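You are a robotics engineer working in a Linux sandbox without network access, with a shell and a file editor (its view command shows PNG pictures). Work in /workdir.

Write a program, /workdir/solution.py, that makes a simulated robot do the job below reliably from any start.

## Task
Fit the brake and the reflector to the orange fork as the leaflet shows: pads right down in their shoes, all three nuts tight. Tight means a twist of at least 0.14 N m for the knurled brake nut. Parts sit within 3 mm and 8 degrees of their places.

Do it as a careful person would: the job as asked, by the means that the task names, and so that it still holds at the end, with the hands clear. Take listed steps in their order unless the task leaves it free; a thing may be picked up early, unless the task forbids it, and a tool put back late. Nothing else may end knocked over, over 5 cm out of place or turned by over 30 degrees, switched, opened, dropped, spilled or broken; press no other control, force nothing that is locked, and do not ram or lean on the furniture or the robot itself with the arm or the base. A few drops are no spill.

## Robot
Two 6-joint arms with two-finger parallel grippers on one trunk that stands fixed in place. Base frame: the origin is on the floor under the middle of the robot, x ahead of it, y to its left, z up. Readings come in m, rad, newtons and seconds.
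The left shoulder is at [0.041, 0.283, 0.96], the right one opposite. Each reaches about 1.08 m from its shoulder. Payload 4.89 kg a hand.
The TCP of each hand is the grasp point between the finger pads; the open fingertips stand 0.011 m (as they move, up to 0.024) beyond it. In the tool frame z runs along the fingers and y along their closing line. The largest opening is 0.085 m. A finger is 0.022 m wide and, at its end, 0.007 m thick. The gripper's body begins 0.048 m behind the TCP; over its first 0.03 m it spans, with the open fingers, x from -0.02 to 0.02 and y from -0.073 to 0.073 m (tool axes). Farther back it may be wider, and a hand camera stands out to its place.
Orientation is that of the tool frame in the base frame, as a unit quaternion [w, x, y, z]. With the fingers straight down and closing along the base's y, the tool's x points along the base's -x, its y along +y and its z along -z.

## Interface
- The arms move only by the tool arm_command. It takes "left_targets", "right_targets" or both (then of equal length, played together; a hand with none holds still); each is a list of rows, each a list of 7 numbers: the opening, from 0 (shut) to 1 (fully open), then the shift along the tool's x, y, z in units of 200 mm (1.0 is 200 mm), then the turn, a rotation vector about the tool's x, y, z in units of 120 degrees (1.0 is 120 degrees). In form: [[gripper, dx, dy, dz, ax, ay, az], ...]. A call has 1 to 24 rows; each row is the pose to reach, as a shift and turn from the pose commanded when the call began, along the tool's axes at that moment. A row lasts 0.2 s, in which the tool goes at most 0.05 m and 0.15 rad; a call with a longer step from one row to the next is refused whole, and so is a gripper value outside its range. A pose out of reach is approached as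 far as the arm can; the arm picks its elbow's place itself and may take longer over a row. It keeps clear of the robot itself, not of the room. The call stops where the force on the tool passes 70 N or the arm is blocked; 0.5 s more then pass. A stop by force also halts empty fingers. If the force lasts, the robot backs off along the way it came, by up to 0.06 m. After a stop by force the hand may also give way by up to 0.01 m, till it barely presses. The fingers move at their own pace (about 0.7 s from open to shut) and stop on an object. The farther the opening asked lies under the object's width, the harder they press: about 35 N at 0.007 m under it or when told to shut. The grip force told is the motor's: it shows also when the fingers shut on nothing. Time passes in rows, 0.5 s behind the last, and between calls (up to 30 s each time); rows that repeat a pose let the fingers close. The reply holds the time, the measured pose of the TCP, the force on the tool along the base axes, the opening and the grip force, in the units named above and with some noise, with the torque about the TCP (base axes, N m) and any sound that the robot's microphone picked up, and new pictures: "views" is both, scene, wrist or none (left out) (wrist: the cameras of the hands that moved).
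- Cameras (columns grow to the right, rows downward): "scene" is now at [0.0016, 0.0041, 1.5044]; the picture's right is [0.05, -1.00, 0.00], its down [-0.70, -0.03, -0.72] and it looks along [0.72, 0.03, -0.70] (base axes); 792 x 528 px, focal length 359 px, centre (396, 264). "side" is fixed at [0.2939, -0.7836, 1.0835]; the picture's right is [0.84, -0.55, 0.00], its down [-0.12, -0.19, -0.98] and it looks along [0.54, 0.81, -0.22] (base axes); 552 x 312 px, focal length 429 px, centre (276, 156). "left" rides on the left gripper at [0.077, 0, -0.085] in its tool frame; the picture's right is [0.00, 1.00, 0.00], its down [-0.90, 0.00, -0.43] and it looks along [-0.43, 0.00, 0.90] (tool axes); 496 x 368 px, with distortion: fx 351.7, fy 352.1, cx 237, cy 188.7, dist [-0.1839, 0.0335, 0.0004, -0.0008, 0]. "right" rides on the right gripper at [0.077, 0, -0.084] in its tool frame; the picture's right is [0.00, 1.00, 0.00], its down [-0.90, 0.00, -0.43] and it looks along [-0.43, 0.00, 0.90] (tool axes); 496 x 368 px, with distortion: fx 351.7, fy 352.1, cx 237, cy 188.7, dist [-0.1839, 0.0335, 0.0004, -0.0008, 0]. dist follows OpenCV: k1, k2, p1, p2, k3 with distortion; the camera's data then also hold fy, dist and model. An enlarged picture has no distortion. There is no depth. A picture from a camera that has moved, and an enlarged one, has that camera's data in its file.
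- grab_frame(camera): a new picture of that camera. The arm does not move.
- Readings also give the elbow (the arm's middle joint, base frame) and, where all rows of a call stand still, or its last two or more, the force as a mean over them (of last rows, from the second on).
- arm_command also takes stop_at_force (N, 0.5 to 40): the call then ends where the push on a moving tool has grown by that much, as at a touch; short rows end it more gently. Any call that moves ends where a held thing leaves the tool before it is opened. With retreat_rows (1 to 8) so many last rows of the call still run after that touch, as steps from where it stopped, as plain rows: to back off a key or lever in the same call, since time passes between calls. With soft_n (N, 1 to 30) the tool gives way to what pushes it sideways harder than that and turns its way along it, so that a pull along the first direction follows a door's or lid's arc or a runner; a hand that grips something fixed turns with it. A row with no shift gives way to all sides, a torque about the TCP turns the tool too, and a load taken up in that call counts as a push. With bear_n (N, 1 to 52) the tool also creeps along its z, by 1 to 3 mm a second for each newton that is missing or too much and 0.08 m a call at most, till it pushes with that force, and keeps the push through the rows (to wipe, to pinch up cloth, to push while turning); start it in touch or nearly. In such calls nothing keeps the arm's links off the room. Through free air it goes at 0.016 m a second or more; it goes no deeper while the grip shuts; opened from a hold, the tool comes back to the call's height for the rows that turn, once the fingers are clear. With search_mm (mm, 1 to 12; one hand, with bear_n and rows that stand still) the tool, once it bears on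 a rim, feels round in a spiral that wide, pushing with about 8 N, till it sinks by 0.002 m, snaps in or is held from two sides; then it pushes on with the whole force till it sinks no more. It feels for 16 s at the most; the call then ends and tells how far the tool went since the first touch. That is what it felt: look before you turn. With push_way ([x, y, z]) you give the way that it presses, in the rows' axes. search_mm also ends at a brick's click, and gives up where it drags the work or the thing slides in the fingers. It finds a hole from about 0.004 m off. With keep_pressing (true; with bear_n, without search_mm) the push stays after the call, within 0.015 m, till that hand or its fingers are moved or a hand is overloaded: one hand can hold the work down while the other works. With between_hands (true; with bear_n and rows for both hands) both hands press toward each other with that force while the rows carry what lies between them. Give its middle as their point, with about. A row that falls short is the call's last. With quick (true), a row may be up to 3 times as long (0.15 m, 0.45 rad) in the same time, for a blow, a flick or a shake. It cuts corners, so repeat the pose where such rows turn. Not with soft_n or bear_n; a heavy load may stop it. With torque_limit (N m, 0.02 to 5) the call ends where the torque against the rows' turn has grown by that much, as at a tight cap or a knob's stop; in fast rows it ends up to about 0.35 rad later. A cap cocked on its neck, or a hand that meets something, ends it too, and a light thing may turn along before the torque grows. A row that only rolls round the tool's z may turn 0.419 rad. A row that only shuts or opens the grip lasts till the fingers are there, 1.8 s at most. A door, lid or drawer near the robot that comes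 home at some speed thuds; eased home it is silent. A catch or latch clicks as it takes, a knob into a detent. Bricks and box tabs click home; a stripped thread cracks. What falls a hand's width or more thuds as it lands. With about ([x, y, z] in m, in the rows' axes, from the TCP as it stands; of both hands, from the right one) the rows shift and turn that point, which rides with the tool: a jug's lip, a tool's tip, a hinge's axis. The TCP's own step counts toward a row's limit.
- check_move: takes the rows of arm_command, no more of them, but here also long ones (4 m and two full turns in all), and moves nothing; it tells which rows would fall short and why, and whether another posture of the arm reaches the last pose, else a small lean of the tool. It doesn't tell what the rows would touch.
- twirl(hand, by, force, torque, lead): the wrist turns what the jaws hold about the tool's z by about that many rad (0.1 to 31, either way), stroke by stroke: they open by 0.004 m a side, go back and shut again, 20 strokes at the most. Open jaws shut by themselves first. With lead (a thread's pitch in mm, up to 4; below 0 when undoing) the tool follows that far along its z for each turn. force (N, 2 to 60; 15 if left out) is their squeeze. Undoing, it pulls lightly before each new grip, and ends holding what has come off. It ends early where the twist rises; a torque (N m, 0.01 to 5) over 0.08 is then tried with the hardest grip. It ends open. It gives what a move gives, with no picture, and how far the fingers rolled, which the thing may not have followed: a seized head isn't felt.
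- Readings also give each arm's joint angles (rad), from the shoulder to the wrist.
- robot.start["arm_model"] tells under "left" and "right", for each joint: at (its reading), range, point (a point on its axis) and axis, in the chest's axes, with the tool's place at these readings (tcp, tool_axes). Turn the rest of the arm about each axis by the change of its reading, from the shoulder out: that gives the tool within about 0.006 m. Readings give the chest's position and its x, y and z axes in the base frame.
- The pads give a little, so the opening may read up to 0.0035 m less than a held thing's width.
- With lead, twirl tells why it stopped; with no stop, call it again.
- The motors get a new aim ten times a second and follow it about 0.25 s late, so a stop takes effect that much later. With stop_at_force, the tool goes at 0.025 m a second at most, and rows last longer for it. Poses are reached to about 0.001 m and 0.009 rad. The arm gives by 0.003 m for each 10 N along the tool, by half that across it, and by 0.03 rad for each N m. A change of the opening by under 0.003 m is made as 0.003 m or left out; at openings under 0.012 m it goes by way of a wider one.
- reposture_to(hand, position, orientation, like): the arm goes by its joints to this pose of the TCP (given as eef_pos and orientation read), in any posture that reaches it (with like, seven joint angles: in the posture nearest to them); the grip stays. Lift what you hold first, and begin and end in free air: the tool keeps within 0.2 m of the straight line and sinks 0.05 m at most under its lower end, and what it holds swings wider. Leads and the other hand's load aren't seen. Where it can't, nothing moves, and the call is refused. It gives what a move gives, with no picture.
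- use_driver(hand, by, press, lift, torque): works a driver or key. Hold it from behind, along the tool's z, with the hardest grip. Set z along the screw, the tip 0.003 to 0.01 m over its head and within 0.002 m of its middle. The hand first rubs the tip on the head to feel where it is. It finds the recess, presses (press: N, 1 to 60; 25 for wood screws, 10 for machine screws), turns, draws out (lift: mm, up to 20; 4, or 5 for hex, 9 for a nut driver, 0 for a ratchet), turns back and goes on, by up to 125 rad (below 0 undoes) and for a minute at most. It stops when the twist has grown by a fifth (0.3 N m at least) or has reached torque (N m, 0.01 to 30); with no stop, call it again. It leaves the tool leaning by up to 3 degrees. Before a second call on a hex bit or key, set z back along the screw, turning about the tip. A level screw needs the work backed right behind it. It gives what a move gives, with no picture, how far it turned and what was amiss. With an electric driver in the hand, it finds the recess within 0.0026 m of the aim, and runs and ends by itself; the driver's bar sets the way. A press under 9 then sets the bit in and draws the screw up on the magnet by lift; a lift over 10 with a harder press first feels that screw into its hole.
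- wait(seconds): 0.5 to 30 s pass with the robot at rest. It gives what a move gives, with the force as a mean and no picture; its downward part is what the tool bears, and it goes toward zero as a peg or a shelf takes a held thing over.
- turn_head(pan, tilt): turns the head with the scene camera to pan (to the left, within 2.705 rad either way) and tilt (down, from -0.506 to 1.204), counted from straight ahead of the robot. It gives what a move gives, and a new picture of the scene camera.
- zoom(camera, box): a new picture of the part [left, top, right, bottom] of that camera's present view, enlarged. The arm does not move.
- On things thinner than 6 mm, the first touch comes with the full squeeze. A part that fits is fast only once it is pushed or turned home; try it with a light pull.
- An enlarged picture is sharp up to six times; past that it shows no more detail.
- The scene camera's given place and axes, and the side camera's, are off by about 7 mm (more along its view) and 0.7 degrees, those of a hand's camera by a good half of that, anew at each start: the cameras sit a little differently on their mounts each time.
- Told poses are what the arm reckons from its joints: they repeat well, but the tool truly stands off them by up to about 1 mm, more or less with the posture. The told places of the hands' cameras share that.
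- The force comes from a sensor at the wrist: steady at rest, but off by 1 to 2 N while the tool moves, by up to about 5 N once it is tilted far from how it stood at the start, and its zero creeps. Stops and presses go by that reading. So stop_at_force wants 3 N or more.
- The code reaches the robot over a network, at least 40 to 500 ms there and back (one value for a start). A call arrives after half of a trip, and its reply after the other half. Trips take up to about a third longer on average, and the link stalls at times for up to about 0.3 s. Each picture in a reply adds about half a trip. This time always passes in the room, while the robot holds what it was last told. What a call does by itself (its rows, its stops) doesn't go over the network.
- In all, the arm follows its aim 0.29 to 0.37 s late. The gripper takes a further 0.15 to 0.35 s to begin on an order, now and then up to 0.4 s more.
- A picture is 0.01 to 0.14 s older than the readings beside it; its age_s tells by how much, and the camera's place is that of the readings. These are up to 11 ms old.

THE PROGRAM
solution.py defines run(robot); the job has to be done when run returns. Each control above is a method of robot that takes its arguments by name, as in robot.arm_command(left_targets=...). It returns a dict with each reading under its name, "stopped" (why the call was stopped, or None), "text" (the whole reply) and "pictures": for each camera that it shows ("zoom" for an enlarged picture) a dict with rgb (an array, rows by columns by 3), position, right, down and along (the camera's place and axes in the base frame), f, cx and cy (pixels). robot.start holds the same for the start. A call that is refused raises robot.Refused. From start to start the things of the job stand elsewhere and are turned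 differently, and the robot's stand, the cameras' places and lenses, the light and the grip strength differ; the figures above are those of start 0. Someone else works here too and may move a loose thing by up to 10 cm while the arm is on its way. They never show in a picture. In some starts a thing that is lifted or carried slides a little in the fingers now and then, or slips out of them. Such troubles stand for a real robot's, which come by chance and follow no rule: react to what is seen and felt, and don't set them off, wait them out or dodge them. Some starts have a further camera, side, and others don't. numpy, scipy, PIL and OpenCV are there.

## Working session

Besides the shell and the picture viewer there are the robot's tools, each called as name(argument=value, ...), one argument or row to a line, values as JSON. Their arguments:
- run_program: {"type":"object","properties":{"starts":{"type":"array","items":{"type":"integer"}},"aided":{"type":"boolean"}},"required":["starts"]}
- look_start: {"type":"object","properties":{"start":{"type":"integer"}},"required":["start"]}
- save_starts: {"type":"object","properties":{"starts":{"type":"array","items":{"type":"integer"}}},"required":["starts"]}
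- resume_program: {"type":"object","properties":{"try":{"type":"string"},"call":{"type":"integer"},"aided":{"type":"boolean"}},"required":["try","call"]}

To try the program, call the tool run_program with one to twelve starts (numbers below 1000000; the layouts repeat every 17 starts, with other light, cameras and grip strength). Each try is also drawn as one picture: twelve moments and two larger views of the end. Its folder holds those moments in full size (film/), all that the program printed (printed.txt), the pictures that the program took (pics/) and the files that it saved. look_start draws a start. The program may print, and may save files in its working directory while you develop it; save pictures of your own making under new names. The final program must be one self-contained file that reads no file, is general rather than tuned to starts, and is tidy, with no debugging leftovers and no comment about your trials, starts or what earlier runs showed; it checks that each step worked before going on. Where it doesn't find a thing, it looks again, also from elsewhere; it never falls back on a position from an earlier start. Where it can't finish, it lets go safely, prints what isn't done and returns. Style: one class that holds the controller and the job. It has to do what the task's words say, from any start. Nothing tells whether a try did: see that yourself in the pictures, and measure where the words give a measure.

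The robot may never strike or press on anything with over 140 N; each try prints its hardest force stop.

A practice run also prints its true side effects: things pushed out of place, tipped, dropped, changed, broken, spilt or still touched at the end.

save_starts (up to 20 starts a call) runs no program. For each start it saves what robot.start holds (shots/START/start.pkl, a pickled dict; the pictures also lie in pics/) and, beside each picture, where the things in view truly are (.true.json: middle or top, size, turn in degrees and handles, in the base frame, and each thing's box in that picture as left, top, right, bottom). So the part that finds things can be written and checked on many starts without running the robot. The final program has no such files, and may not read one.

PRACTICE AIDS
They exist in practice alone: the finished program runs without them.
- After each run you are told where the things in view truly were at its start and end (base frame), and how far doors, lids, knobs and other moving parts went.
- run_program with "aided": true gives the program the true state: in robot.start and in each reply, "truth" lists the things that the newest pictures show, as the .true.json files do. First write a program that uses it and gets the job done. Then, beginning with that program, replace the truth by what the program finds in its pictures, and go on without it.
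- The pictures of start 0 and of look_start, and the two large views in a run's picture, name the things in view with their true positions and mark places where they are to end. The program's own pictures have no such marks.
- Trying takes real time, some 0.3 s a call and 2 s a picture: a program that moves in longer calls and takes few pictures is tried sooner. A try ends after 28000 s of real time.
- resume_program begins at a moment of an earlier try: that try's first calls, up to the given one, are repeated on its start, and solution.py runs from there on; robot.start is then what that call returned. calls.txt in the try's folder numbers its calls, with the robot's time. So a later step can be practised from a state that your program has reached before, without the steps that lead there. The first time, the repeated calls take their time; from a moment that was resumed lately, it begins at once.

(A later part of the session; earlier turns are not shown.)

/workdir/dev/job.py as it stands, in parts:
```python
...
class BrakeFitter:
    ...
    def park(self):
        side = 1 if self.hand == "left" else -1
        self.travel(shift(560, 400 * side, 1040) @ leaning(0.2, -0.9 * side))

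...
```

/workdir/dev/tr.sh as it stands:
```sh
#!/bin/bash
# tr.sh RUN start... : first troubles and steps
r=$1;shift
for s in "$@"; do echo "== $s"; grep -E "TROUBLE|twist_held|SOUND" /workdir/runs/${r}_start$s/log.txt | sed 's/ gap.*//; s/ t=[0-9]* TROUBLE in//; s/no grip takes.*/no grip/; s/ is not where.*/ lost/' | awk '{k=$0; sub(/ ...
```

run_program(
  starts=[17,35,53,71,89,107,125,143,33,179,197,215],
  aided=true,
)

```text
start 17: the program ran to its end; ended at 1993 s after 1071 calls; force stops 0; side effects: none; picture: runs/025_start17/film.png
truly, at the start (base frame, m): cradle brake arm middle [0.73, 0.344, 0.743], turned 16.0 degrees; clamp brake arm middle [0.689, -0.215, 0.745], turned -92.0 degrees; brake pad middle [0.71, 0.13, 0.769], turned -90.0 degrees; boss washer middle [0.7, 0.03, 0.752], turned -90.0 degrees; booster sleeve middle [0.755, 0.03, 0.757], turned -90.0 degrees; brake pad middle [0.71, 0.085, 0.769], turned -90.0 degrees; boss washer middle [0.7, -0.018, 0.752], turned -90.0 degrees; booster sleeve middle [0.755, -0.018, 0.757], turned -90.0 degrees; brake booster middle [0.885, 0.309, 0.753], turned -90.0 degrees; white reflector middle [0.885, -0.393, 0.754], turned -90.0 degrees; knurled brake nut middle [0.725, -0.085, 0.756], turned -90.0 degrees; knurled brake nut middle [0.725, -0.135, 0.756], turned -90.0 degrees; knurled brake nut middle [0.725, -0.185, 0.756], turned -83.0 degrees
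truly, at the end (base frame, m): cradle brake arm middle [0.846, -0.084, 0.796], turned -91.0 degrees; clamp brake arm middle [0.923, -0.081, 0.797], turned -90.0 degrees; brake pad middle [0.903, -0.066, 0.803], turned 91.0 degrees; boss washer middle [0.927, -0.036, 0.822], turned 77.0 degrees; booster sleeve middle [0.927, -0.036, 0.829], turned -120.0 degrees; brake pad middle [0.866, -0.066, 0.803], turned -92.0 degrees; boss washer middle [0.843, -0.036, 0.822], turned 80.0 degrees; booster sleeve middle [0.843, -0.036, 0.829], turned -105.0 degrees; brake booster middle [0.885, -0.076, 0.838], turned -90.0 degrees; white reflector middle [0.884, -0.197, 0.812], turned -90.0 degrees; knurled brake nut middle [0.927, -0.036, 0.845], turned -69.0 degrees; knurled brake nut middle [0.843, -0.035, 0.845], turned -130.0 degrees; knurled brake nut middle [0.885, -0.17, 0.815], turned -81.0 degrees
RESULT 13 5522 66

start 35: the program ran to its end; ended at 2376 s after 1204 calls; force stops 0; side effects: none; picture: runs/025_start35/film.png
truly, at the start (base frame, m): cradle brake arm middle [0.704, 0.345, 0.743], turned 90.0 degrees; clamp brake arm middle [0.773, -0.31, 0.745], turned 65.0 degrees; brake pad middle [0.71, 0.23, 0.769], turned -90.0 degrees; boss washer middle [0.7, 0.13, 0.752], turned -90.0 degrees; booster sleeve middle [0.755, 0.13, 0.757], turned -90.0 degrees; brake pad middle [0.71, 0.185, 0.769], turned -90.0 degrees; boss washer middle [0.7, 0.082, 0.752], turned -90.0 degrees; booster sleeve middle [0.755, 0.082, 0.757], turned -90.0 degrees; brake booster middle [0.885, 0.409, 0.753], turned -90.0 degrees; white reflector middle [0.885, -0.293, 0.754], turned -90.0 degrees; knurled brake nut middle [0.725, 0.015, 0.756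], turned -90.0 degrees; knurled brake nut middle [0.725, -0.035, 0.756], turned -90.0 degrees; knurled brake nut middle [0.725, -0.085, 0.756], turned -90.0 degrees; brake board middle [0.81, 0.065, 0.759], turned -90.0 degrees; fork jig middle [0.885, 0.062, 0.793], turned -90.0 degrees
truly, at the end (base frame, m): cradle brake arm middle [0.847, 0.017, 0.796], turned -90.0 degrees; clamp brake arm middle [0.924, 0.019, 0.797], turned -89.0 degrees; brake pad middle [0.903, 0.034, 0.803], turned 91.0 degrees; boss washer middle [0.927, 0.065, 0.822], turned 31.0 degrees; booster sleeve middle [0.927, 0.064, 0.829], turned -161.0 degrees; brake pad middle [0.866, 0.034, 0.803], turned -91.0 degrees; boss washer middle [0.843, 0.065, 0.822], turned 44.0 degrees; booster sleeve middle [0.843, 0.064, 0.829], turned -115.0 degrees; brake booster middle [0.884, 0.024, 0.838], turned -90.0 degrees; white reflector middle [0.884, -0.097, 0.812], turned -91.0 degrees; knurled brake nut middle [0.927, 0.065, 0.845], turned 147.0 degrees; knurled brake nut middle [0.843, 0.065, 0.845], turned -114.0 degrees; knurled brake nut middle [0.885, -0.069, 0.815], turned -79.0 degrees
RESULT 13 6419 70

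start 53: the program ran to its end; ended at 5647 s after 3363 calls; force stops 0; side effects: none; picture: runs/025_start53/film.png
truly, at the start (base frame, m): cradle brake arm middle [0.792, 0.508, 0.743], turned 44.0 degrees; clamp brake arm middle [0.712, -0.169, 0.742], turned 48.0 degrees; brake pad middle [0.76, 0.28, 0.769], turned -90.0 degrees; boss washer middle [0.75, 0.18, 0.752], turned -90.0 degrees; booster sleeve middle [0.805, 0.18, 0.757], turned -90.0 degrees; brake pad middle [0.76, 0.235, 0.769], turned -90.0 degrees; boss washer middle [0.75, 0.132, 0.752], turned -90.0 degrees; booster sleeve middle [0.805, 0.132, 0.757], turned -90.0 degrees; brake booster middle [0.935, 0.459, 0.753], turned -90.0 degrees; white reflector middle [0.935, -0.243, 0.754], turned -90.0 degrees; knurled brake nut middle [0.775, 0.065, 0.756], turned -90.0 degrees; knurled brake nut middle [0.775, 0.015, 0.756], turned -90.0 degrees; knurled brake nut middle [0.775, -0.035, 0.756], turned -90.0 degrees
truly, at the end (base frame, m): cradle brake arm middle [0.897, 0.066, 0.796], turned -91.0 degrees; clamp brake arm middle [0.974, 0.069, 0.797], turned -89.0 degrees; brake pad middle [0.953, 0.084, 0.803], turned 91.0 degrees; brake pad middle [0.917, 0.084, 0.803], turned -92.0 degrees; boss washer middle [0.893, 0.114, 0.822], turned 32.0 degrees; booster sleeve middle [0.893, 0.114, 0.829], turned -130.0 degrees; brake booster middle [0.935, 0.074, 0.837], turned -90.0 degrees; white reflector middle [0.935, -0.243, 0.754], turned -90.0 degrees; knurled brake nut middle [0.977, 0.114, 0.845], turned -93.0 degrees; knurled brake nut middle [0.893, 0.115, 0.845], turned -146.0 degrees; knurled brake nut middle [0.775, -0.035, 0.756], turned -90.0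 degrees
Stopped: the nut won't go right down. Not fitted: nut, nut, reflector
RESULT 10 17281 95

start 71: the program ran to its end; ended at 3627 s after 1726 calls; force stops 0; side effects: none; picture: runs/025_start71/film.png
truly, at the start (base frame, m): cradle brake arm middle [0.804, 0.413, 0.743], turned 159.0 degrees; clamp brake arm middle [0.715, -0.052, 0.741], turned -99.0 degrees; brake pad middle [0.76, 0.23, 0.769], turned -90.0 degrees; boss washer middle [0.75, 0.13, 0.752], turned -90.0 degrees; booster sleeve middle [0.805, 0.13, 0.757], turned -90.0 degrees; brake pad middle [0.76, 0.185, 0.769], turned -90.0 degrees; boss washer middle [0.75, 0.082, 0.752], turned -90.0 degrees; booster sleeve middle [0.805, 0.082, 0.757], turned -90.0 degrees; brake booster middle [0.935, 0.409, 0.753], turned -90.0 degrees; white reflector middle [0.935, -0.293, 0.754], turned -90.0 degrees; knurled brake nut middle [0.775, 0.015, 0.756], turned -90.0 degrees; knurled brake nut middle [0.775, -0.035, 0.756], turned -90.0 degrees; knurled brake nut middle [0.775, -0.085, 0.756], turned -90.0 degrees
truly, at the end (base frame, m): cradle brake arm middle [0.898, 0.016, 0.796], turned -90.0 degrees; clamp brake arm middle [0.975, 0.019, 0.797], turned -89.0 degrees; brake pad middle [0.954, 0.034, 0.803], turned 91.0 degrees; boss washer middle [0.978, 0.064, 0.822], turned -38.0 degrees; booster sleeve middle [0.978, 0.064, 0.829], turned -61.0 degrees; brake pad middle [0.917, 0.034, 0.803], turned -91.0 degrees; boss washer middle [0.894, 0.064, 0.822], turned 30.0 degrees; booster sleeve middle [0.894, 0.064, 0.829], turned -129.0 degrees; brake booster middle [0.935, 0.023, 0.838], turned -90.0 degrees; white reflector middle [0.935, -0.097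, 0.812], turned -91.0 degrees; knurled brake nut middle [0.978, 0.064, 0.845], turned -64.0 degrees; knurled brake nut middle [0.894, 0.064, 0.845], turned -149.0 degrees; knurled brake nut middle [0.936, -0.07, 0.815], turned -115.0 degrees
RESULT 13 9257 98

start 89: the program crashed; ended at 2097 s after 1031 calls; force stops 0; side effects: none; picture: runs/025_start89/film.png
truly, at the start (base frame, m): cradle brake arm middle [0.727, 0.475, 0.741], turned -132.0 degrees; clamp brake arm middle [0.805, -0.233, 0.745], turned 22.0 degrees; brake pad middle [0.76, 0.28, 0.769], turned -90.0 degrees; boss washer middle [0.75, 0.18, 0.752], turned -90.0 degrees; booster sleeve middle [0.805, 0.18, 0.757], turned -90.0 degrees; brake pad middle [0.76, 0.235, 0.769], turned -90.0 degrees; boss washer middle [0.75, 0.132, 0.752], turned -90.0 degrees; booster sleeve middle [0.805, 0.132, 0.757], turned -90.0 degrees; brake booster middle [0.935, 0.459, 0.753], turned -90.0 degrees; white reflector middle [0.935, -0.243, 0.754], turned -90.0 degrees; knurled brake nut middle [0.775, 0.065, 0.756], turned -90.0 degrees; knurled brake nut middle [0.775, 0.015, 0.756], turned -90.0 degrees; knurled brake nut middle [0.775, -0.035, 0.756], turned -90.0 degrees
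truly, at the end (base frame, m): cradle brake arm middle [0.899, 0.066, 0.796], turned -90.0 degrees; clamp brake arm middle [0.977, 0.069, 0.797], turned -88.0 degrees; brake pad middle [0.957, 0.084, 0.803], turned 93.0 degrees; boss washer middle [0.979, 0.115, 0.822], turned 15.0 degrees; booster sleeve middle [0.979, 0.115, 0.829], turned 177.0 degrees; brake pad middle [0.918, 0.084, 0.803], turned -91.0 degrees; boss washer middle [0.895, 0.114, 0.822], turned 30.0 degrees; booster sleeve middle [0.895, 0.114, 0.829], turned -130.0 degrees; brake booster middle [0.937, 0.074, 0.838], turned -90.0 degrees; white reflector middle [0.938, -0.047, 0.812], turned -90.0 degrees; knurled brake nut middle [0.979, 0.115, 0.845], turned 133.0 degrees; knurled brake nut middle [0.895, 0.114, 0.845], turned -134.0 degrees; knurled brake nut middle [0.939, -0.02, 0.815], turned 70.0 degrees
RESULT 13 5720 58
Traceback (most recent call last):
  File "solution.py", line 1548, in run
    if j.load is None: verdict(j)
                       ~~~~~~~^^^
  File "solution.py", line 1542, in verdict
    j.park()
    ~~~~~~^^
  File "solution.py", line 712, in park
    self.travel(shift(560, 400 * side, 1040) @ leaning(0.2, -0.9 * side))
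    ~~~~~~~~~~~^^^^^^^^^^^^^^^^^^^^^^^^^^^^^^^^^^^^^^^^^^^^^^^^^^^^^^^^^^
  File "solution.py", line 701, in travel
    self.follow([pose for a, b in zip(stops, stops[1:]) if abs(a - b).max() > 1e-3 for pose in self.line(a, b, 45)])
    ~~~~~~~~~~~^^^^^^^^^^^^^^^^^^^^^^^^^^^^^^^^^^^^^^^^^^^^^^^^^^^^^^^^^^^^^^^^^^^^^^^^^^^^^^^^^^^^^^^^^^^^^^^^^^^^^
  File "solution.py", line 642, in follow
    return self.play([(pose, self.opening[self.hand]) for pose in poses], **options)
           ~~~~~~~~~^^^^^^^^^^^^^^^^^^^^^^^^^^^^^^^^^^^^^^^^^^^^^^^^^^^^^^^^^^^^^^^^
  File "solution.py", line 624, in play
    self.reply = self.robot.arm_command(**{f"{hand}_targets": rows}, **options)
                 ~~~~~~~~~~~~~~~~~~~~~~^^^^^^^^^^^^^^^^^^^^^^^^^^^^^^^^^^^^^^^^
  File "solution.py", line 1474, in f
    r=getattr(s._r,k)(**a);_S.calls+=1
Refused: row 1 steps farther than a row can; nothing moved

start 107: the program ran to its end; ended at 486 s after 259 calls; force stops 0; side effects: none; picture: runs/025_start107/film.png
truly, at the start (base frame, m): cradle brake arm middle [0.76, 0.319, 0.743], turned 78.0 degrees; clamp brake arm middle [0.861, -0.406, 0.738], turned 100.0 degrees; brake pad middle [0.76, 0.18, 0.769], turned -90.0 degrees; boss washer middle [0.75, 0.08, 0.752], turned -90.0 degrees; booster sleeve middle [0.805, 0.08, 0.757], turned -90.0 degrees; brake pad middle [0.76, 0.135, 0.769], turned -90.0 degrees; boss washer middle [0.75, 0.032, 0.752], turned -90.0 degrees; booster sleeve middle [0.805, 0.032, 0.757], turned -90.0 degrees; brake booster middle [0.935, 0.359, 0.753], turned -90.0 degrees; white reflector middle [0.935, -0.343, 0.754], turned -90.0 degrees; knurled brake nut middle [0.775, -0.035, 0.756], turned -90.0 degrees; knurled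 brake nut middle [0.775, -0.085, 0.756], turned -90.0 degrees; knurled brake nut middle [0.775, -0.135, 0.756], turned -90.0 degrees
truly, at the end (base frame, m): cradle brake arm middle [0.76, 0.319, 0.743], turned 78.0 degrees; clamp brake arm middle [0.861, -0.406, 0.738], turned 100.0 degrees; brake pad middle [0.76, 0.18, 0.769], turned -90.0 degrees; brake pad middle [0.76, 0.135, 0.769], turned -90.0 degrees; brake booster middle [0.935, 0.359, 0.753], turned -90.0 degrees; white reflector middle [0.935, -0.343, 0.754], turned -90.0 degrees; knurled brake nut middle [0.775, -0.035, 0.756], turned -90.0 degrees; knurled brake nut middle [0.775, -0.085, 0.756], turned -90.0 degrees; knurled brake nut middle [0.775, -0.135, 0.756], turned -90.0 degrees
Stopped: the clamp arm is nowhere to be seen. Not fitted: clamp arm, cradle arm, pad, pad, washer, washer, sleeve, sleeve, booster, nut, nut, nut, reflector
RESULT 0 577 108

start 125: the program ran to its end; ended at 2701 s after 1378 calls; force stops 0; side effects: none; picture: runs/025_start125/film.png
truly, at the start (base frame, m): cradle brake arm middle [0.797, 0.383, 0.767], turned -147.0 degrees; clamp brake arm middle [0.81, -0.311, 0.745], turned 36.0 degrees; brake pad middle [0.76, 0.23, 0.769], turned -90.0 degrees; boss washer middle [0.75, 0.13, 0.752], turned -90.0 degrees; booster sleeve middle [0.805, 0.13, 0.757], turned -90.0 degrees; brake pad middle [0.76, 0.185, 0.769], turned -90.0 degrees; boss washer middle [0.75, 0.082, 0.752], turned -90.0 degrees; booster sleeve middle [0.805, 0.082, 0.757], turned -90.0 degrees; brake booster middle [0.935, 0.409, 0.753], turned -90.0 degrees; white reflector middle [0.935, -0.293, 0.754], turned -90.0 degrees; knurled brake nut middle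 [0.775, 0.015, 0.756], turned -90.0 degrees; knurled brake nut middle [0.775, -0.035, 0.756], turned -90.0 degrees; knurled brake nut middle [0.775, -0.085, 0.756], turned -90.0 degrees; brake board middle [0.86, 0.065, 0.759], turned -90.0 degrees
truly, at the end (base frame, m): cradle brake arm middle [0.896, 0.016, 0.796], turned -91.0 degrees; clamp brake arm middle [0.975, 0.019, 0.797], turned -88.0 degrees; brake pad middle [0.955, 0.033, 0.803], turned 92.0 degrees; boss washer middle [0.977, 0.064, 0.822], turned -36.0 degrees; booster sleeve middle [0.977, 0.064, 0.829], turned -66.0 degrees; brake pad middle [0.916, 0.034, 0.803], turned -91.0 degrees; boss washer middle [0.894, 0.064, 0.822], turned 13.0 degrees; booster sleeve middle [0.893, 0.064, 0.829], turned -130.0 degrees; brake booster middle [0.935, 0.023, 0.837], turned -90.0 degrees; white reflector middle [0.936, -0.097, 0.812], turned -90.0 degrees; knurled brake nut middle [0.978, 0.064, 0.845], turned -97.0 degrees; knurled brake nut middle [0.894, 0.064, 0.845], turned 54.0 degrees; knurled brake nut middle [0.935, -0.07, 0.815], turned -139.0 degrees
RESULT 13 7182 68

start 143: the program ran to its end; ended at 1951 s after 901 calls; force stops 0; side effects: none; picture: runs/025_start143/film.png
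truly, at the start (base frame, m): cradle brake arm middle [0.737, 0.344, 0.77], turned 122.0 degrees; clamp brake arm middle [0.761, -0.266, 0.77], turned -13.0 degrees; brake pad middle [0.71, 0.23, 0.769], turned -90.0 degrees; boss washer middle [0.7, 0.13, 0.752], turned -90.0 degrees; booster sleeve middle [0.755, 0.13, 0.757], turned -90.0 degrees; brake pad middle [0.71, 0.185, 0.769], turned -90.0 degrees; boss washer middle [0.7, 0.082, 0.752], turned -90.0 degrees; booster sleeve middle [0.755, 0.082, 0.757], turned -90.0 degrees; brake booster middle [0.885, 0.409, 0.753], turned -90.0 degrees; white reflector middle [0.885, -0.293, 0.754], turned -90.0 degrees; knurled brake nut middle [0.725, 0.015, 0.756], turned -90.0 degrees; knurled brake nut middle [0.725, -0.035, 0.756], turned -90.0 degrees; knurled brake nut middle [0.725, -0.085, 0.756], turned -90.0 degrees
truly, at the end (base frame, m): cradle brake arm middle [0.846, 0.017, 0.796], turned -91.0 degrees; clamp brake arm middle [0.923, 0.019, 0.797], turned -90.0 degrees; brake pad middle [0.903, 0.035, 0.803], turned 90.0 degrees; boss washer middle [0.927, 0.064, 0.822], turned 30.0 degrees; booster sleeve middle [0.926, 0.065, 0.829], turned -160.0 degrees; brake pad middle [0.865, 0.034, 0.803], turned -91.0 degrees; boss washer middle [0.843, 0.064, 0.822], turned 44.0 degrees; booster sleeve middle [0.843, 0.064, 0.829], turned -119.0 degrees; brake booster middle [0.884, 0.024, 0.838], turned -90.0 degrees; white reflector middle [0.884, -0.097, 0.812], turned -91.0 degrees; knurled brake nut middle [0.927, 0.065, 0.845], turned 135.0 degrees; knurled brake nut middle [0.843, 0.065, 0.845], turned -127.0 degrees; knurled brake nut middle [0.885, -0.069, 0.815], turned -100.0 degrees
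RESULT 13 5121 60

start 33: the program crashed; ended at 2137 s after 998 calls; force stops 0; side effects: none; picture: runs/025_start33/film.png
truly, at the start (base frame, m): cradle brake arm middle [0.755, 0.436, 0.743], turned 68.0 degrees; clamp brake arm middle [0.791, -0.239, 0.742], turned 124.0 degrees; brake pad middle [0.76, 0.33, 0.769], turned -90.0 degrees; boss washer middle [0.75, 0.23, 0.752], turned -90.0 degrees; booster sleeve middle [0.805, 0.23, 0.757], turned -90.0 degrees; brake pad middle [0.76, 0.285, 0.769], turned -90.0 degrees; boss washer middle [0.75, 0.182, 0.752], turned -90.0 degrees; booster sleeve middle [0.805, 0.182, 0.757], turned -90.0 degrees; brake booster middle [0.935, 0.509, 0.753], turned -90.0 degrees; white reflector middle [0.935, -0.193, 0.754], turned -90.0 degrees; knurled brake nut middle [0.775, 0.115, 0.756], turned -90.0 degrees; knurled brake nut middle [0.775, 0.065, 0.756], turned -90.0 degrees; knurled brake nut middle [0.775, 0.015, 0.756], turned -90.0 degrees; brake board middle [0.86, 0.165, 0.759], turned -90.0 degrees
truly, at the end (base frame, m): cradle brake arm middle [0.897, 0.116, 0.796], turned -90.0 degrees; clamp brake arm middle [0.974, 0.119, 0.797], turned -89.0 degrees; brake pad middle [0.954, 0.133, 0.803], turned 91.0 degrees; boss washer middle [0.977, 0.164, 0.822], turned 31.0 degrees; booster sleeve middle [0.977, 0.164, 0.829], turned -157.0 degrees; brake pad middle [0.917, 0.134, 0.803], turned -91.0 degrees; boss washer middle [0.893, 0.164, 0.822], turned 45.0 degrees; booster sleeve middle [0.893, 0.164, 0.829], turned -114.0 degrees; brake booster middle [0.935, 0.123, 0.838], turned -90.0 degrees; white reflector middle [0.935, 0.002, 0.812], turned -91.0 degrees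; knurled brake nut middle [0.977, 0.164, 0.845], turned 160.0 degrees; knurled brake nut middle [0.893, 0.164, 0.845], turned -102.0 degrees; knurled brake nut middle [0.935, 0.03, 0.815], turned 47.0 degrees
RESULT 13 5161 70
Traceback (most recent call last):
  File "solution.py", line 1548, in run
    if j.load is None: verdict(j)
                       ~~~~~~~^^^
  File "solution.py", line 1542, in verdict
    j.park()
    ~~~~~~^^
  File "solution.py", line 712, in park
    self.travel(shift(560, 400 * side, 1040) @ leaning(0.2, -0.9 * side))
    ~~~~~~~~~~~^^^^^^^^^^^^^^^^^^^^^^^^^^^^^^^^^^^^^^^^^^^^^^^^^^^^^^^^^^
  File "solution.py", line 701, in travel
    self.follow([pose for a, b in zip(stops, stops[1:]) if abs(a - b).max() > 1e-3 for pose in self.line(a, b, 45)])
    ~~~~~~~~~~~^^^^^^^^^^^^^^^^^^^^^^^^^^^^^^^^^^^^^^^^^^^^^^^^^^^^^^^^^^^^^^^^^^^^^^^^^^^^^^^^^^^^^^^^^^^^^^^^^^^^^
  File "solution.py", line 642, in follow
    return self.play([(pose, self.opening[self.hand]) for pose in poses], **options)
           ~~~~~~~~~^^^^^^^^^^^^^^^^^^^^^^^^^^^^^^^^^^^^^^^^^^^^^^^^^^^^^^^^^^^^^^^^
  File "solution.py", line 624, in play
    self.reply = self.robot.arm_command(**{f"{hand}_targets": rows}, **options)
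                 ~~~~~~~~~~~~~~~~~~~~~~^^^^^^^^^^^^^^^^^^^^^^^^^^^^^^^^^^^^^^^^
  File "solution.py", line 1474, in f
    r=getattr(s._r,k)(**a);_S.calls+=1
Refused: row 1 steps farther than a row can; nothing moved

start 179: the program ran to its end; ended at 4853 s after 2529 calls; force stops 0; side effects: none; picture: runs/025_start179/film.png
truly, at the start (base frame, m): cradle brake arm middle [0.722, 0.312, 0.743], turned -12.0 degrees; clamp brake arm middle [0.72, -0.15, 0.741], turned -66.0 degrees; brake pad middle [0.76, 0.18, 0.769], turned -90.0 degrees; boss washer middle [0.75, 0.08, 0.752], turned -90.0 degrees; booster sleeve middle [0.805, 0.08, 0.757], turned -90.0 degrees; brake pad middle [0.76, 0.135, 0.769], turned -90.0 degrees; boss washer middle [0.75, 0.032, 0.752], turned -90.0 degrees; booster sleeve middle [0.805, 0.032, 0.757], turned -90.0 degrees; brake booster middle [0.935, 0.359, 0.753], turned -90.0 degrees; white reflector middle [0.935, -0.343, 0.754], turned -90.0 degrees; knurled brake nut middle [0.775, -0.035, 0.756], turned -90.0 degrees; knurled brake nut middle [0.775, -0.085, 0.756], turned -90.0 degrees; knurled brake nut middle [0.775, -0.135, 0.756], turned -90.0 degrees
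truly, at the end (base frame, m): cradle brake arm middle [0.896, -0.034, 0.796], turned -91.0 degrees; clamp brake arm middle [0.974, -0.031, 0.797], turned -89.0 degrees; brake pad middle [0.954, -0.016, 0.803], turned 90.0 degrees; boss washer middle [0.976, 0.014, 0.822], turned -45.0 degrees; booster sleeve middle [0.976, 0.014, 0.829], turned -13.0 degrees; brake pad middle [0.916, -0.016, 0.803], turned -91.0 degrees; booster sleeve middle [0.892, 0.014, 0.829], turned -124.0 degrees; brake booster middle [0.934, -0.026, 0.838], turned -90.0 degrees; white reflector middle [0.934, -0.343, 0.754], turned -90.0 degrees; knurled brake nut middle [0.976, 0.014, 0.845], turned -37.0 degrees; knurled brake nut middle [0.892, 0.015, 0.845], turned -146.0 degrees; knurled brake nut middle [0.774, -0.135, 0.756], turned -90.0 degrees
Stopped: the nut won't go right down. Not fitted: nut, nut, reflector
RESULT 10 13629 78

start 197: the program ran to its end; ended at 2585 s after 1143 calls; force stops 0; side effects: none; picture: runs/025_start197/film.png
truly, at the start (base frame, m): cradle brake arm middle [0.787, 0.385, 0.743], turned 90.0 degrees; clamp brake arm middle [0.699, -0.204, 0.745], turned -104.0 degrees; brake pad middle [0.71, 0.28, 0.769], turned -90.0 degrees; boss washer middle [0.7, 0.18, 0.752], turned -90.0 degrees; booster sleeve middle [0.755, 0.18, 0.757], turned -90.0 degrees; brake pad middle [0.71, 0.235, 0.769], turned -90.0 degrees; boss washer middle [0.7, 0.132, 0.752], turned -90.0 degrees; booster sleeve middle [0.755, 0.132, 0.757], turned -90.0 degrees; brake booster middle [0.885, 0.459, 0.753], turned -90.0 degrees; white reflector middle [0.885, -0.243, 0.754], turned -90.0 degrees; knurled brake nut middle [0.725, 0.065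, 0.756], turned -90.0 degrees; knurled brake nut middle [0.725, 0.015, 0.756], turned -90.0 degrees; knurled brake nut middle [0.725, -0.035, 0.756], turned -90.0 degrees; brake board middle [0.81, 0.115, 0.759], turned -90.0 degrees
truly, at the end (base frame, m): cradle brake arm middle [0.847, 0.066, 0.796], turned -91.0 degrees; clamp brake arm middle [0.924, 0.069, 0.797], turned -89.0 degrees; brake pad middle [0.905, 0.084, 0.803], turned 91.0 degrees; boss washer middle [0.928, 0.114, 0.822], turned -14.0 degrees; booster sleeve middle [0.927, 0.114, 0.829], turned -144.0 degrees; brake pad middle [0.867, 0.085, 0.803], turned -90.0 degrees; boss washer middle [0.844, 0.114, 0.822], turned 38.0 degrees; booster sleeve middle [0.843, 0.115, 0.829], turned -98.0 degrees; brake booster middle [0.885, 0.074, 0.838], turned -90.0 degrees; white reflector middle [0.885, -0.047, 0.812], turned -92.0 degrees; knurled brake nut middle [0.928, 0.115, 0.845], turned -175.0 degrees; knurled brake nut middle [0.844, 0.115, 0.845], turned -145.0 degrees; knurled brake nut middle [0.886, -0.019, 0.815], turned -109.0 degrees
RESULT 13 6337 75

start 215: the program ran to its end; ended at 869 s after 437 calls; force stops 0; side effects: none; picture: runs/025_start215/film.png
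truly, at the start (base frame, m): cradle brake arm middle [0.826, 0.404, 0.743], turned 179.0 degrees; clamp brake arm middle [0.745, -0.298, 0.741], turned -128.0 degrees; brake pad middle [0.81, 0.18, 0.769], turned -90.0 degrees; boss washer middle [0.8, 0.08, 0.752], turned -90.0 degrees; booster sleeve middle [0.855, 0.08, 0.757], turned -90.0 degrees; brake pad middle [0.81, 0.135, 0.769], turned -90.0 degrees; boss washer middle [0.8, 0.032, 0.752], turned -90.0 degrees; booster sleeve middle [0.855, 0.032, 0.757], turned -90.0 degrees; brake booster middle [0.985, 0.359, 0.753], turned -90.0 degrees; white reflector middle [0.985, -0.343, 0.754], turned -90.0 degrees; knurled brake nut middle [0.825, -0.035, 0.756], turned -90.0 degrees; knurled brake nut middle [0.825, -0.085, 0.756], turned -90.0 degrees; knurled brake nut middle [0.825, -0.135, 0.756], turned -90.0 degrees
truly, at the end (base frame, m): cradle brake arm middle [0.818, 0.413, 0.765], turned -153.0 degrees; clamp brake arm middle [1.023, -0.03, 0.796], turned -90.0 degrees; brake pad middle [0.81, 0.18, 0.769], turned -90.0 degrees; brake pad middle [0.81, 0.135, 0.769], turned -90.0 degrees; brake booster middle [0.985, 0.359, 0.753], turned -90.0 degrees; white reflector middle [0.985, -0.343, 0.754], turned -90.0 degrees; knurled brake nut middle [0.825, -0.035, 0.756], turned -90.0 degrees; knurled brake nut middle [0.825, -0.085, 0.756], turned -90.0 degrees; knurled brake nut middle [0.825, -0.135, 0.756], turned -90.0 degrees
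Stopped: the cradle arm can't be gripped where it lies. Not fitted: cradle arm, pad, pad, washer, washer, sleeve, sleeve, booster, nut, nut, nut, reflector
RESULT 1 947 112
```

```bash
cd /workdir
cp -r src src_ctx6a; dev/tr.sh 025 17 35 53 71 89 107 125 143 33 179 197 215
```

```text
== 17
468 t=888 twist_held : 0.16664700558618378 | 502 t=937 twist_held : 0.14322217853524763 | 536 t=986 twist_held : 0.17219528896067327 | 685 t=1320 twist_held : 0.13973661782114563 | 719 t=1369 twist_held : 0.14764666889282774 | 753 t=1419 twist_held : 0.1532628499151852 | 787 t=1468 twist_held : 0.149930799146293 | 952 t=1818 twist_held : 0.14094732298618212 | 986 t=1868 twist_held : 0.1453118077783526 | 1020 t=1919 twist_held : 0.14423378751194488 | 1054 t=1969 twist_held : 0.15698372649325465 | 

== 35
94 line_up: the cradle arm lost | 556 t=1132 twist_held : 0.13418993926711453 | 590 t=1183 twist_held : 0.15792334977080216 | 624 t=1236 twist_held : 0.14473170978017078 | 658 t=1290 twist_held : 0.16808594625508114 | 800 t=1631 twist_held : 0.14626328848046338 | 834 t=1686 twist_held : 0.1516748742865568 | 868 t=1741 twist_held : 0.16533129003427643 | 902 t=1796 twist_held : 0.1581340836851235 | 1086 t=2191 twist_held : 0.16157967482709007 | 1120 t=2247 twist_held : 0.16378951013663262 | 1154 t=2302 twist_held : 0.15678381347734693 | 1188 t=2356 twist_held : 0.1493675630393051 | 

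== 53
  SOUND call 505: None | 505 line_up: the nut lost | 679 t=1283 twist_held : 0.12816459475590505 | 713 t=1334 twist_held : 0.12535201584040734 | 747 t=1386 twist_held : 0.13324249207010902 | 781 t=1437 twist_held : 0.12036712754944648 | 837 t=1537 twist_held : 0.12697543288598892 | 871 t=1588 twist_held : 0.12691171805112544 | 905 t=1638 twist_held : 0.11198703777376505 | 939 t=1690 twist_held : 0.13527724285091242 | 997 t=1798 twist_held : 0.13110321403831 | 1031 t=1849 twist_held : 0.12893672011865476 | 1065 t=1900 twist_held : 0.10651444652852711 | 1099 t=1951 twist_held : 0.131353874387497

== 71
384 line_up: the booster lost | 727 t=1555 twist_held : 0.13171621023264296 | 761 t=1616 twist_held : 0.11946834142817664 | 795 t=1676 twist_held : 0.150760825531663 | 829 t=1738 twist_held : 0.12467964861471276 | 972 t=2121 twist_held : 0.12020443415597121 | 1006 t=2182 twist_held : 0.1377428644340785 | 1040 t=2244 twist_held : 0.12986737320186054 | 1074 t=2306 twist_held : 0.12094929718879942 | 1130 t=2430 twist_held : 0.12453562936814794 | 1164 t=2493 twist_held : 0.1251290031597562 | 1198 t=2554 twist_held : 0.14603963427150587 | 1232 t=2615 twist_held : 0.12280742776273378 | 1283 t=2716 t

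== 89
493 t=1010 twist_held : 0.16779758771315595 | 527 t=1062 twist_held : 0.16658315603156393 | 561 t=1113 twist_held : 0.1471526619947482 | 595 t=1167 twist_held : 0.1337023520933201 | 728 t=1485 twist_held : 0.15568935381499 | 762 t=1541 twist_held : 0.15456226104754267 | 796 t=1596 twist_held : 0.15478371443789493 | 830 t=1652 twist_held : 0.1480346097861307 | 1012 t=2066 twist_held : 0.1854937112023191 | 

== 107
57 take: the clamp arm lost | 249 search: the clamp arm is nowhere to be seen | 

== 125
525 t=1084 twist_held : 0.1526143482940674 | 559 t=1140 twist_held : 0.15643561464589925 | 593 t=1193 twist_held : 0.14242040376365045 | 627 t=1248 twist_held : 0.15155720216299762 | 919 t=1835 twist_held : 0.1330907617987584 | 953 t=1891 twist_held : 0.09396889443915468 | 987 t=1946 twist_held : 0.13046904526320627 | 1021 t=2001 twist_held : 0.12982000183562317 | 1079 t=2117 twist_held : 0.14707977443054182 | 1113 t=2172 twist_held : 0.15878859870773077 | 1147 t=2228 twist_held : 0.1362309332837452 | 1181 t=2284 twist_held : 0.15941568801860698 | 1362 t=2679 twist_held : 0.17128611711423858 |

== 143
505 t=1075 twist_held : 0.16913488878454552 | 539 t=1129 twist_held : 0.14407815187512046 | 573 t=1183 twist_held : 0.17634148203438968 | 717 t=1543 twist_held : 0.19940358718113288 | 885 t=1928 twist_held : 0.19283840794666607 | 

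== 33
106 check_seat: the cradle arm lost | 610 t=1262 twist_held : 0.1712256092766306 | 758 t=1619 twist_held : 0.17231852945513781 | 943 t=2043 twist_held : 0.14619687283992316 | 979 t=2104 twist_held : 0.20327887649226709 | 

== 179
521 t=1157 twist_held : 0.09730130014829128 | 555 t=1216 twist_held : 0.10391324895434044 | 589 t=1276 twist_held : 0.1335587099071402 | 623 t=1334 twist_held : 0.10045565591917777 | 677 t=1441 twist_held : 0.13850851944098216 | 711 t=1500 twist_held : 0.158911121651182 | 745 t=1558 twist_held : 0.11686239561725138 | 779 t=1617 twist_held : 0.17098211100862132 | 908 t=1958 twist_held : 0.09267400289045004 | 942 t=2018 twist_held : 0.10672492573448598 | 976 t=2078 twist_held : 0.11776722652170837 | 1010 t=2137 twist_held : 0.12281018978424198 | 1057 t=2223 twist_held : 0.10090180965928364 | 109

== 197
115 check_seat: the cradle arm lost | 574 t=1310 twist_held : 0.13121406720546272 | 608 t=1372 twist_held : 0.1760699104077269 | 747 t=1752 twist_held : 0.14172427331549545 | 781 t=1816 twist_held : 0.12241812117708595 | 815 t=1878 twist_held : 0.13404271127649725 | 849 t=1940 twist_held : 0.18075309277144724 | 1016 t=2341 twist_held : 0.15829858695353896 | 1052 t=2410 twist_held : 0.1563098784668024 | 1088 t=2478 twist_held : 0.15218889990926596 | 1124 t=2548 twist_held : 0.13609772099350978 | 

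== 215
62 line_up: the clamp arm has slid too far in the fingers | 106 line_up: the clamp arm lost | 184 line_up: the cradle arm lost | 207 route: the cradle arm can't be gripped where it lies | 427 put_on: the cradle arm can't be gripped where it lies | 
```

```bash
cd /workdir; cat dev/y5.py; ls -la dev/y*.py; cat runs/023_start0/printed.txt | tail -90 | cut -c1-170
```

```text
def run(robot):
    j=begin(robot);st=j.steps();j.survey();save(j)
    j.put_on(*st[11]);save(j)
    nut,seat=st[12];plan=j.route(nut,seat);j.carry_to(nut,plan);j.let_go();j.check_seat(nut,seat);print('nut',nut.pose[:3,3],j.is_on(nut,seat));save(j)
    axis,tool,swing=j.reach_nut(nut,seat);P=axis[:3,3];h=(j.kit@nut.pose-axis)[2,3];print('h',h,yaw(j,P));H=j.hand
    def back(a):
        j.play([(p,24) for p in [j.aim[H],*swung(axis,tool,ang(j,axis,tool),a)[1:]]]);j.take_bearings(.7)
    turns=0
    while turns<h-1.0:
        back(swing);t0,f0=tz(j,axis),j.force()
        j.play([(p,9) for p in [j.aim[H],*swung(axis,tool,swing,-swing)[1:]]]);turns+=swing/np.pi
        print(f'turns {turns:.2f} t0 {t0:.2f} t1 {tz(j,axis):.2f} dF',j.force()-f0,j.reply['time_s'],round(time.time()-_S.t0))
    save(j);last=yaw(j,P);print(last);stuck=0
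    def test(a,lim,gap=9,step=.14):
        back(a);t0,f0=tz(j,axis),j.force();j.set_opening(gap);t1,f1=tz(j,axis),j.force()
        s=j.follow(swung(axis,tool,a,-a,step)[1:],torque_limit=lim);t2,f2=tz(j,axis),j.force()
        y=yaw(j,P);print(f'  lim {lim} gap {gap} stop {int(s)} went {(a-ang(j,axis,tool))/DEG:.0f} t {t0:.2f} {t1:.2f} {t2:.2f} dF',f1-f0,f2-f0,y,'grip',j.reply[H+'_grasp_force'],round(j.gap(H),1));return y
    for k in range(40):
        y=test(15*DEG,.15)
        if y and last and (last[0]-y[0])%360<20 or y and last and (last[0]-y[0])%360>340: stuck+=1
        last=y
        if stuck>=2: break
    save(j)
    print('open');[test(20*DEG,l,24) for l in (.05,.08,.12)]
    print('thresholds');[test(20*DEG,l) for l in (.15,.15,.2,.2,.25,.25,.3,.3,.4)]
    print('slow');[test(20*DEG,l,9,.04) for l in (.15,.2,.25,.3)]
    print('profile');back(20*DEG);T=[tz(j,axis)];j.set_opening(0);T.append(tz(j,axis))
    for p in swung(axis,tool,20*DEG,-20*DEG,.05)[1:]: j.follow([p]);T.append(tz(j,axis))
    for k in range(3): j.reply=j.robot.wait(seconds=.5);T.append(tz(j,axis))
    j.set_opening(24);T.append(tz(j,axis));print(np.array(T),yaw(j,P))
    print('undo');[test(-10*DEG,l,9,.04) for l in (.08,.12,.16,.2,.25,.3)]
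    print('redo');[test(20*DEG,.5) for l in range(4)]
    V=axis@shift(z=3)@turn(z=np.arctan2(*(inv(axis)@tool)[1::-1,0]))@leaning(0,0)@shift(z=-finger_tip(18))
    if reach(H,V)>5:
        back(0);j.move(shift(z=20)@tool);j.move(shift(z=20)@V);j.move(V,3)
        for q in (.2,.3,.45):
            j.reply=j.robot.twirl(hand=H,by=2,force=35,torque=q,lead=1);print('TWIRL',q,j.reply['text'][:420],yaw(j,P))
        j.aim[H]=j.tool(H)
    j.draw_off(18);j.check_seat(nut,seat);print(nut.pose[:3,3])
    print('\n'*45)
-rw-r--r-- 1 agent agent  126 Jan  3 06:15 dev/y1.py
-rw-r--r-- 1 agent agent  378 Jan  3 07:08 dev/y2.py
-rw-r--r-- 1 agent agent 1512 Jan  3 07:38 dev/y3.py
-rw-r--r-- 1 agent agent  295 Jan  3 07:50 dev/y4.py
-rw-r--r-- 1 agent agent 2597 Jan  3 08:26 dev/y5.py
  lim 0.5 gap 9 stop 0 went 40 t -0.01 -0.03 0.16 dF [0.3 0.6 0.8] [ 1.  -0.5  0.8] (-107.0, [0.885, -0.169, 0.815]) grip 24.3 18.0
  lim 0.5 gap 9 stop 0 went 40 t -0.00 -0.00 0.18 dF [1.  0.5 0.1] [ 0.  -1.2 -0.4] (-107.0, [0.885, -0.169, 0.815]) grip 24.4 17.5
  lim 0.5 gap 9 stop 0 went 39 t -0.00 -0.01 0.16 dF [0.8 0.2 0.3] [-0.4 -0.9  0.6] (-107.0, [0.885, -0.169, 0.815]) grip 24.3 17.5
  STOP call 312: the twist at the wrist rose to the torque asked for
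TWIRL 0.2 time_s: 655.9
left_eef_pos: [0.5621, 0.4022, 1.0392]
left_orientation: [0.044, 0.894, -0.436, 0.09]
left_wrist_force: [1.6, -1.2, 0.0]
left_mean force: [1.7, -1.12, 0.09]
left_torque: [0.16, 0.21, -0.05]
left_finger_gap: 0.0852
left_grasp_force: 0.1
left_joint angles: [-0.33, -0.051, 0.0, 1.918, 1.936, 1.381, 1.909]
left_elbow: [0.0419, 0.406, 1.3841]
right_eef_pos: [0.885, -0.1689, 0.8361]
right_orientation: [-0.001 (-107.0, [0.885, -0.169, 0.815])
TWIRL 0.3 time_s: 676.4
left_eef_pos: [0.562, 0.4022, 1.0393]
left_orientation: [0.044, 0.894, -0.436, 0.09]
left_wrist_force: [1.9, -1.1, -0.2]
left_mean force: [1.64, -1.07, 0.0]
left_torque: [0.14, 0.24, -0.05]
left_finger_gap: 0.0852
left_grasp_force: 0.0
left_joint angles: [-0.33, -0.051, 0.0, 1.918, 1.936, 1.381, 1.909]
left_elbow: [0.0419, 0.406, 1.3841]
right_eef_pos: [0.885, -0.1693, 0.8371]
right_orientation: [0.002, (-108.0, [0.885, -0.169, 0.815])
TWIRL 0.45 time_s: 687.0
left_eef_pos: [0.5621, 0.4022, 1.0392]
left_orientation: [0.044, 0.894, -0.436, 0.09]
left_wrist_force: [1.7, -0.9, 0.1]
left_mean force: [1.64, -1.04, 0.02]
left_torque: [0.13, 0.22, -0.05]
left_finger_gap: 0.0852
left_grasp_force: 0.0
left_joint angles: [-0.33, -0.051, 0.0, 1.918, 1.936, 1.381, 1.909]
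left_elbow: [0.0419, 0.406, 1.3841]
right_eef_pos: [0.8849, -0.1688, 0.8374]
right_orientation: [0.0, (-108.0, [0.885, -0.169, 0.815])
  fit027 measure_base q=0.63 [ 0.3  0.7  0.7  0.   0.  -0. ]
  fit028 check_seat q=0.82 [ 0.1  0.   0.2  0.4 -0.  -0. ]
323 t=695 check_seat nut:  gap 70.3 F [ 0.5  1.1 -1.5] (3s)
[134.95   0.11  71.19]
```

```bash
cd /workdir; for s in 17 35 53 71 89 125 143 33 179 197; do echo "== $s"; grep -E "plan_strokes|twist_held" runs/025_start$s/log.txt | sed 's/ gap.*//; s/^[0-9]* t=[0-9]* //; s/plan_strokes nut: /\n/; s/twist_held : \(.....\).*/\1/' | tr '\n' ' ' | sed 's/  /\n/g' | uniq | cut -c1-120 | head -7; echo; done
```

```text
== 17
 left swing 40 lean 24 az -30 camz -0.4 spare 36 0.166 0.143 0.172
left swing 40 lean 6 az -75 camz 0.1 spare 25 0.139 0.147 0.153 0.149
right swing 40 lean 6 az -50 camz 0.1 spare 66 0.140 0.145 0.144 0.156 

== 35
 left swing 40 lean 12 az -20 camz -0.2 spare 30 0.134 0.157 0.144 0.168
left swing 40 lean 0 az 77 camz 0.0 spare 52 0.146 0.151 0.165 0.158
right swing 40 lean 6 az 90 camz 0.1 spare 31 0.161 0.163 0.156 0.149 

== 53
 left swing 40 lean 24 az -20 camz -0.4 spare 49 0.128 0.125 0.133 0.120
left swing 40 lean 24 az -20 camz -0.4 spare 49 0.126 0.126 0.111 0.135
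left swing 40 lean 24 az -20 camz -0.4 spare 49 0.131 0.128 0.106 0.131
left swing 40 lean 24 az -20 camz -0.4 spare 49 0.105 0.111 0.137 0.094
left swing 40 lean 24 az -20 camz -0.4 spare 49 0.136 0.100 0.135 0.129
left swing 40 lean 24 az -20 camz -0.4 spare 49 0.115 0.162 0.128 0.134
left swing 40 lean 0 az 85 camz -0.0 spare 25 0.131 0.128 0.119 0.110

== 71
 left swing 40 lean 30 az -25 camz -0.5 spare 53 0.131 0.119 0.150 0.124
left swing 40 lean 0 az 93 camz 0.0 spare 7 0.120 0.137 0.129 0.120
left swing 40 lean 0 az 93 camz 0.0 spare 7 0.124 0.125 0.146 0.122
left swing 40 lean 0 az 92 camz -0.0 spare 7 0.106 0.133 0.125 0.126
left swing 40 lean 0 az 92 camz 0.0 spare 6 0.173
right swing 35 lean 30 az 60 camz 0.5 spare 72 0.122 0.141 0.130 0.153 

== 89
 left swing 40 lean 24 az -20 camz -0.4 spare 50 0.167 0.166 0.147 0.133
left swing 40 lean 0 az 92 camz -0.0 spare 25 0.155 0.154 0.154 0.148
right swing 40 lean 48 az 55 camz -0.7 spare 102 0.185 

== 125
 left swing 40 lean 24 az -20 camz -0.4 spare 33 0.152 0.156 0.142 0.151
left swing 40 lean 6 az -70 camz 0.1 spare 24 0.133 0.093 0.130 0.129
left swing 40 lean 6 az -70 camz 0.1 spare 25 0.147 0.158 0.136 0.159
right swing 35 lean 30 az 60 camz 0.5 spare 73 0.171 

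== 143
 left swing 40 lean 12 az -25 camz -0.2 spare 30 0.169 0.144 0.176
left swing 40 lean 0 az 87 camz 0.0 spare 53 0.199
right swing 40 lean 6 az 90 camz 0.1 spare 32 0.192 

== 33
 left swing 40 lean 18 az -15 camz -0.3 spare 40 0.171
left swing 40 lean 0 az 68 camz -0.0 spare 41 0.172
right swing 35 lean 48 az 50 camz -0.7 spare 89 0.146 0.203 

== 179
 left swing 40 lean 36 az -25 camz -0.6 spare 53 0.097 0.103 0.133 0.100
left swing 40 lean 36 az -25 camz -0.6 spare 53 0.138 0.158 0.116 0.170
left swing 40 lean 6 az -25 camz -0.1 spare 13 0.092 0.106 0.117 0.122
left swing 40 lean 12 az -25 camz -0.2 spare 39 0.100 0.104 0.134 0.093
left swing 40 lean 12 az -25 camz -0.2 spare 39 0.100 0.086 0.097 0.077
left swing 40 lean 6 az -25 camz -0.1 spare 13 0.119 0.106 0.103 0.109
left swing 40 lean 6 az -25 camz -0.1 spare 13 0.082 0.103 0.096 0.081

== 197
 left swing 40 lean 6 az -20 camz -0.1 spare 20 0.131 0.176
left swing 40 lean 0 az 112 camz 0.0 spare 71 0.141 0.122 0.134 0.180
right swing 35 lean 18 az 70 camz 0.3 spare 56 0.158 0.156 0.152 0.136 
```

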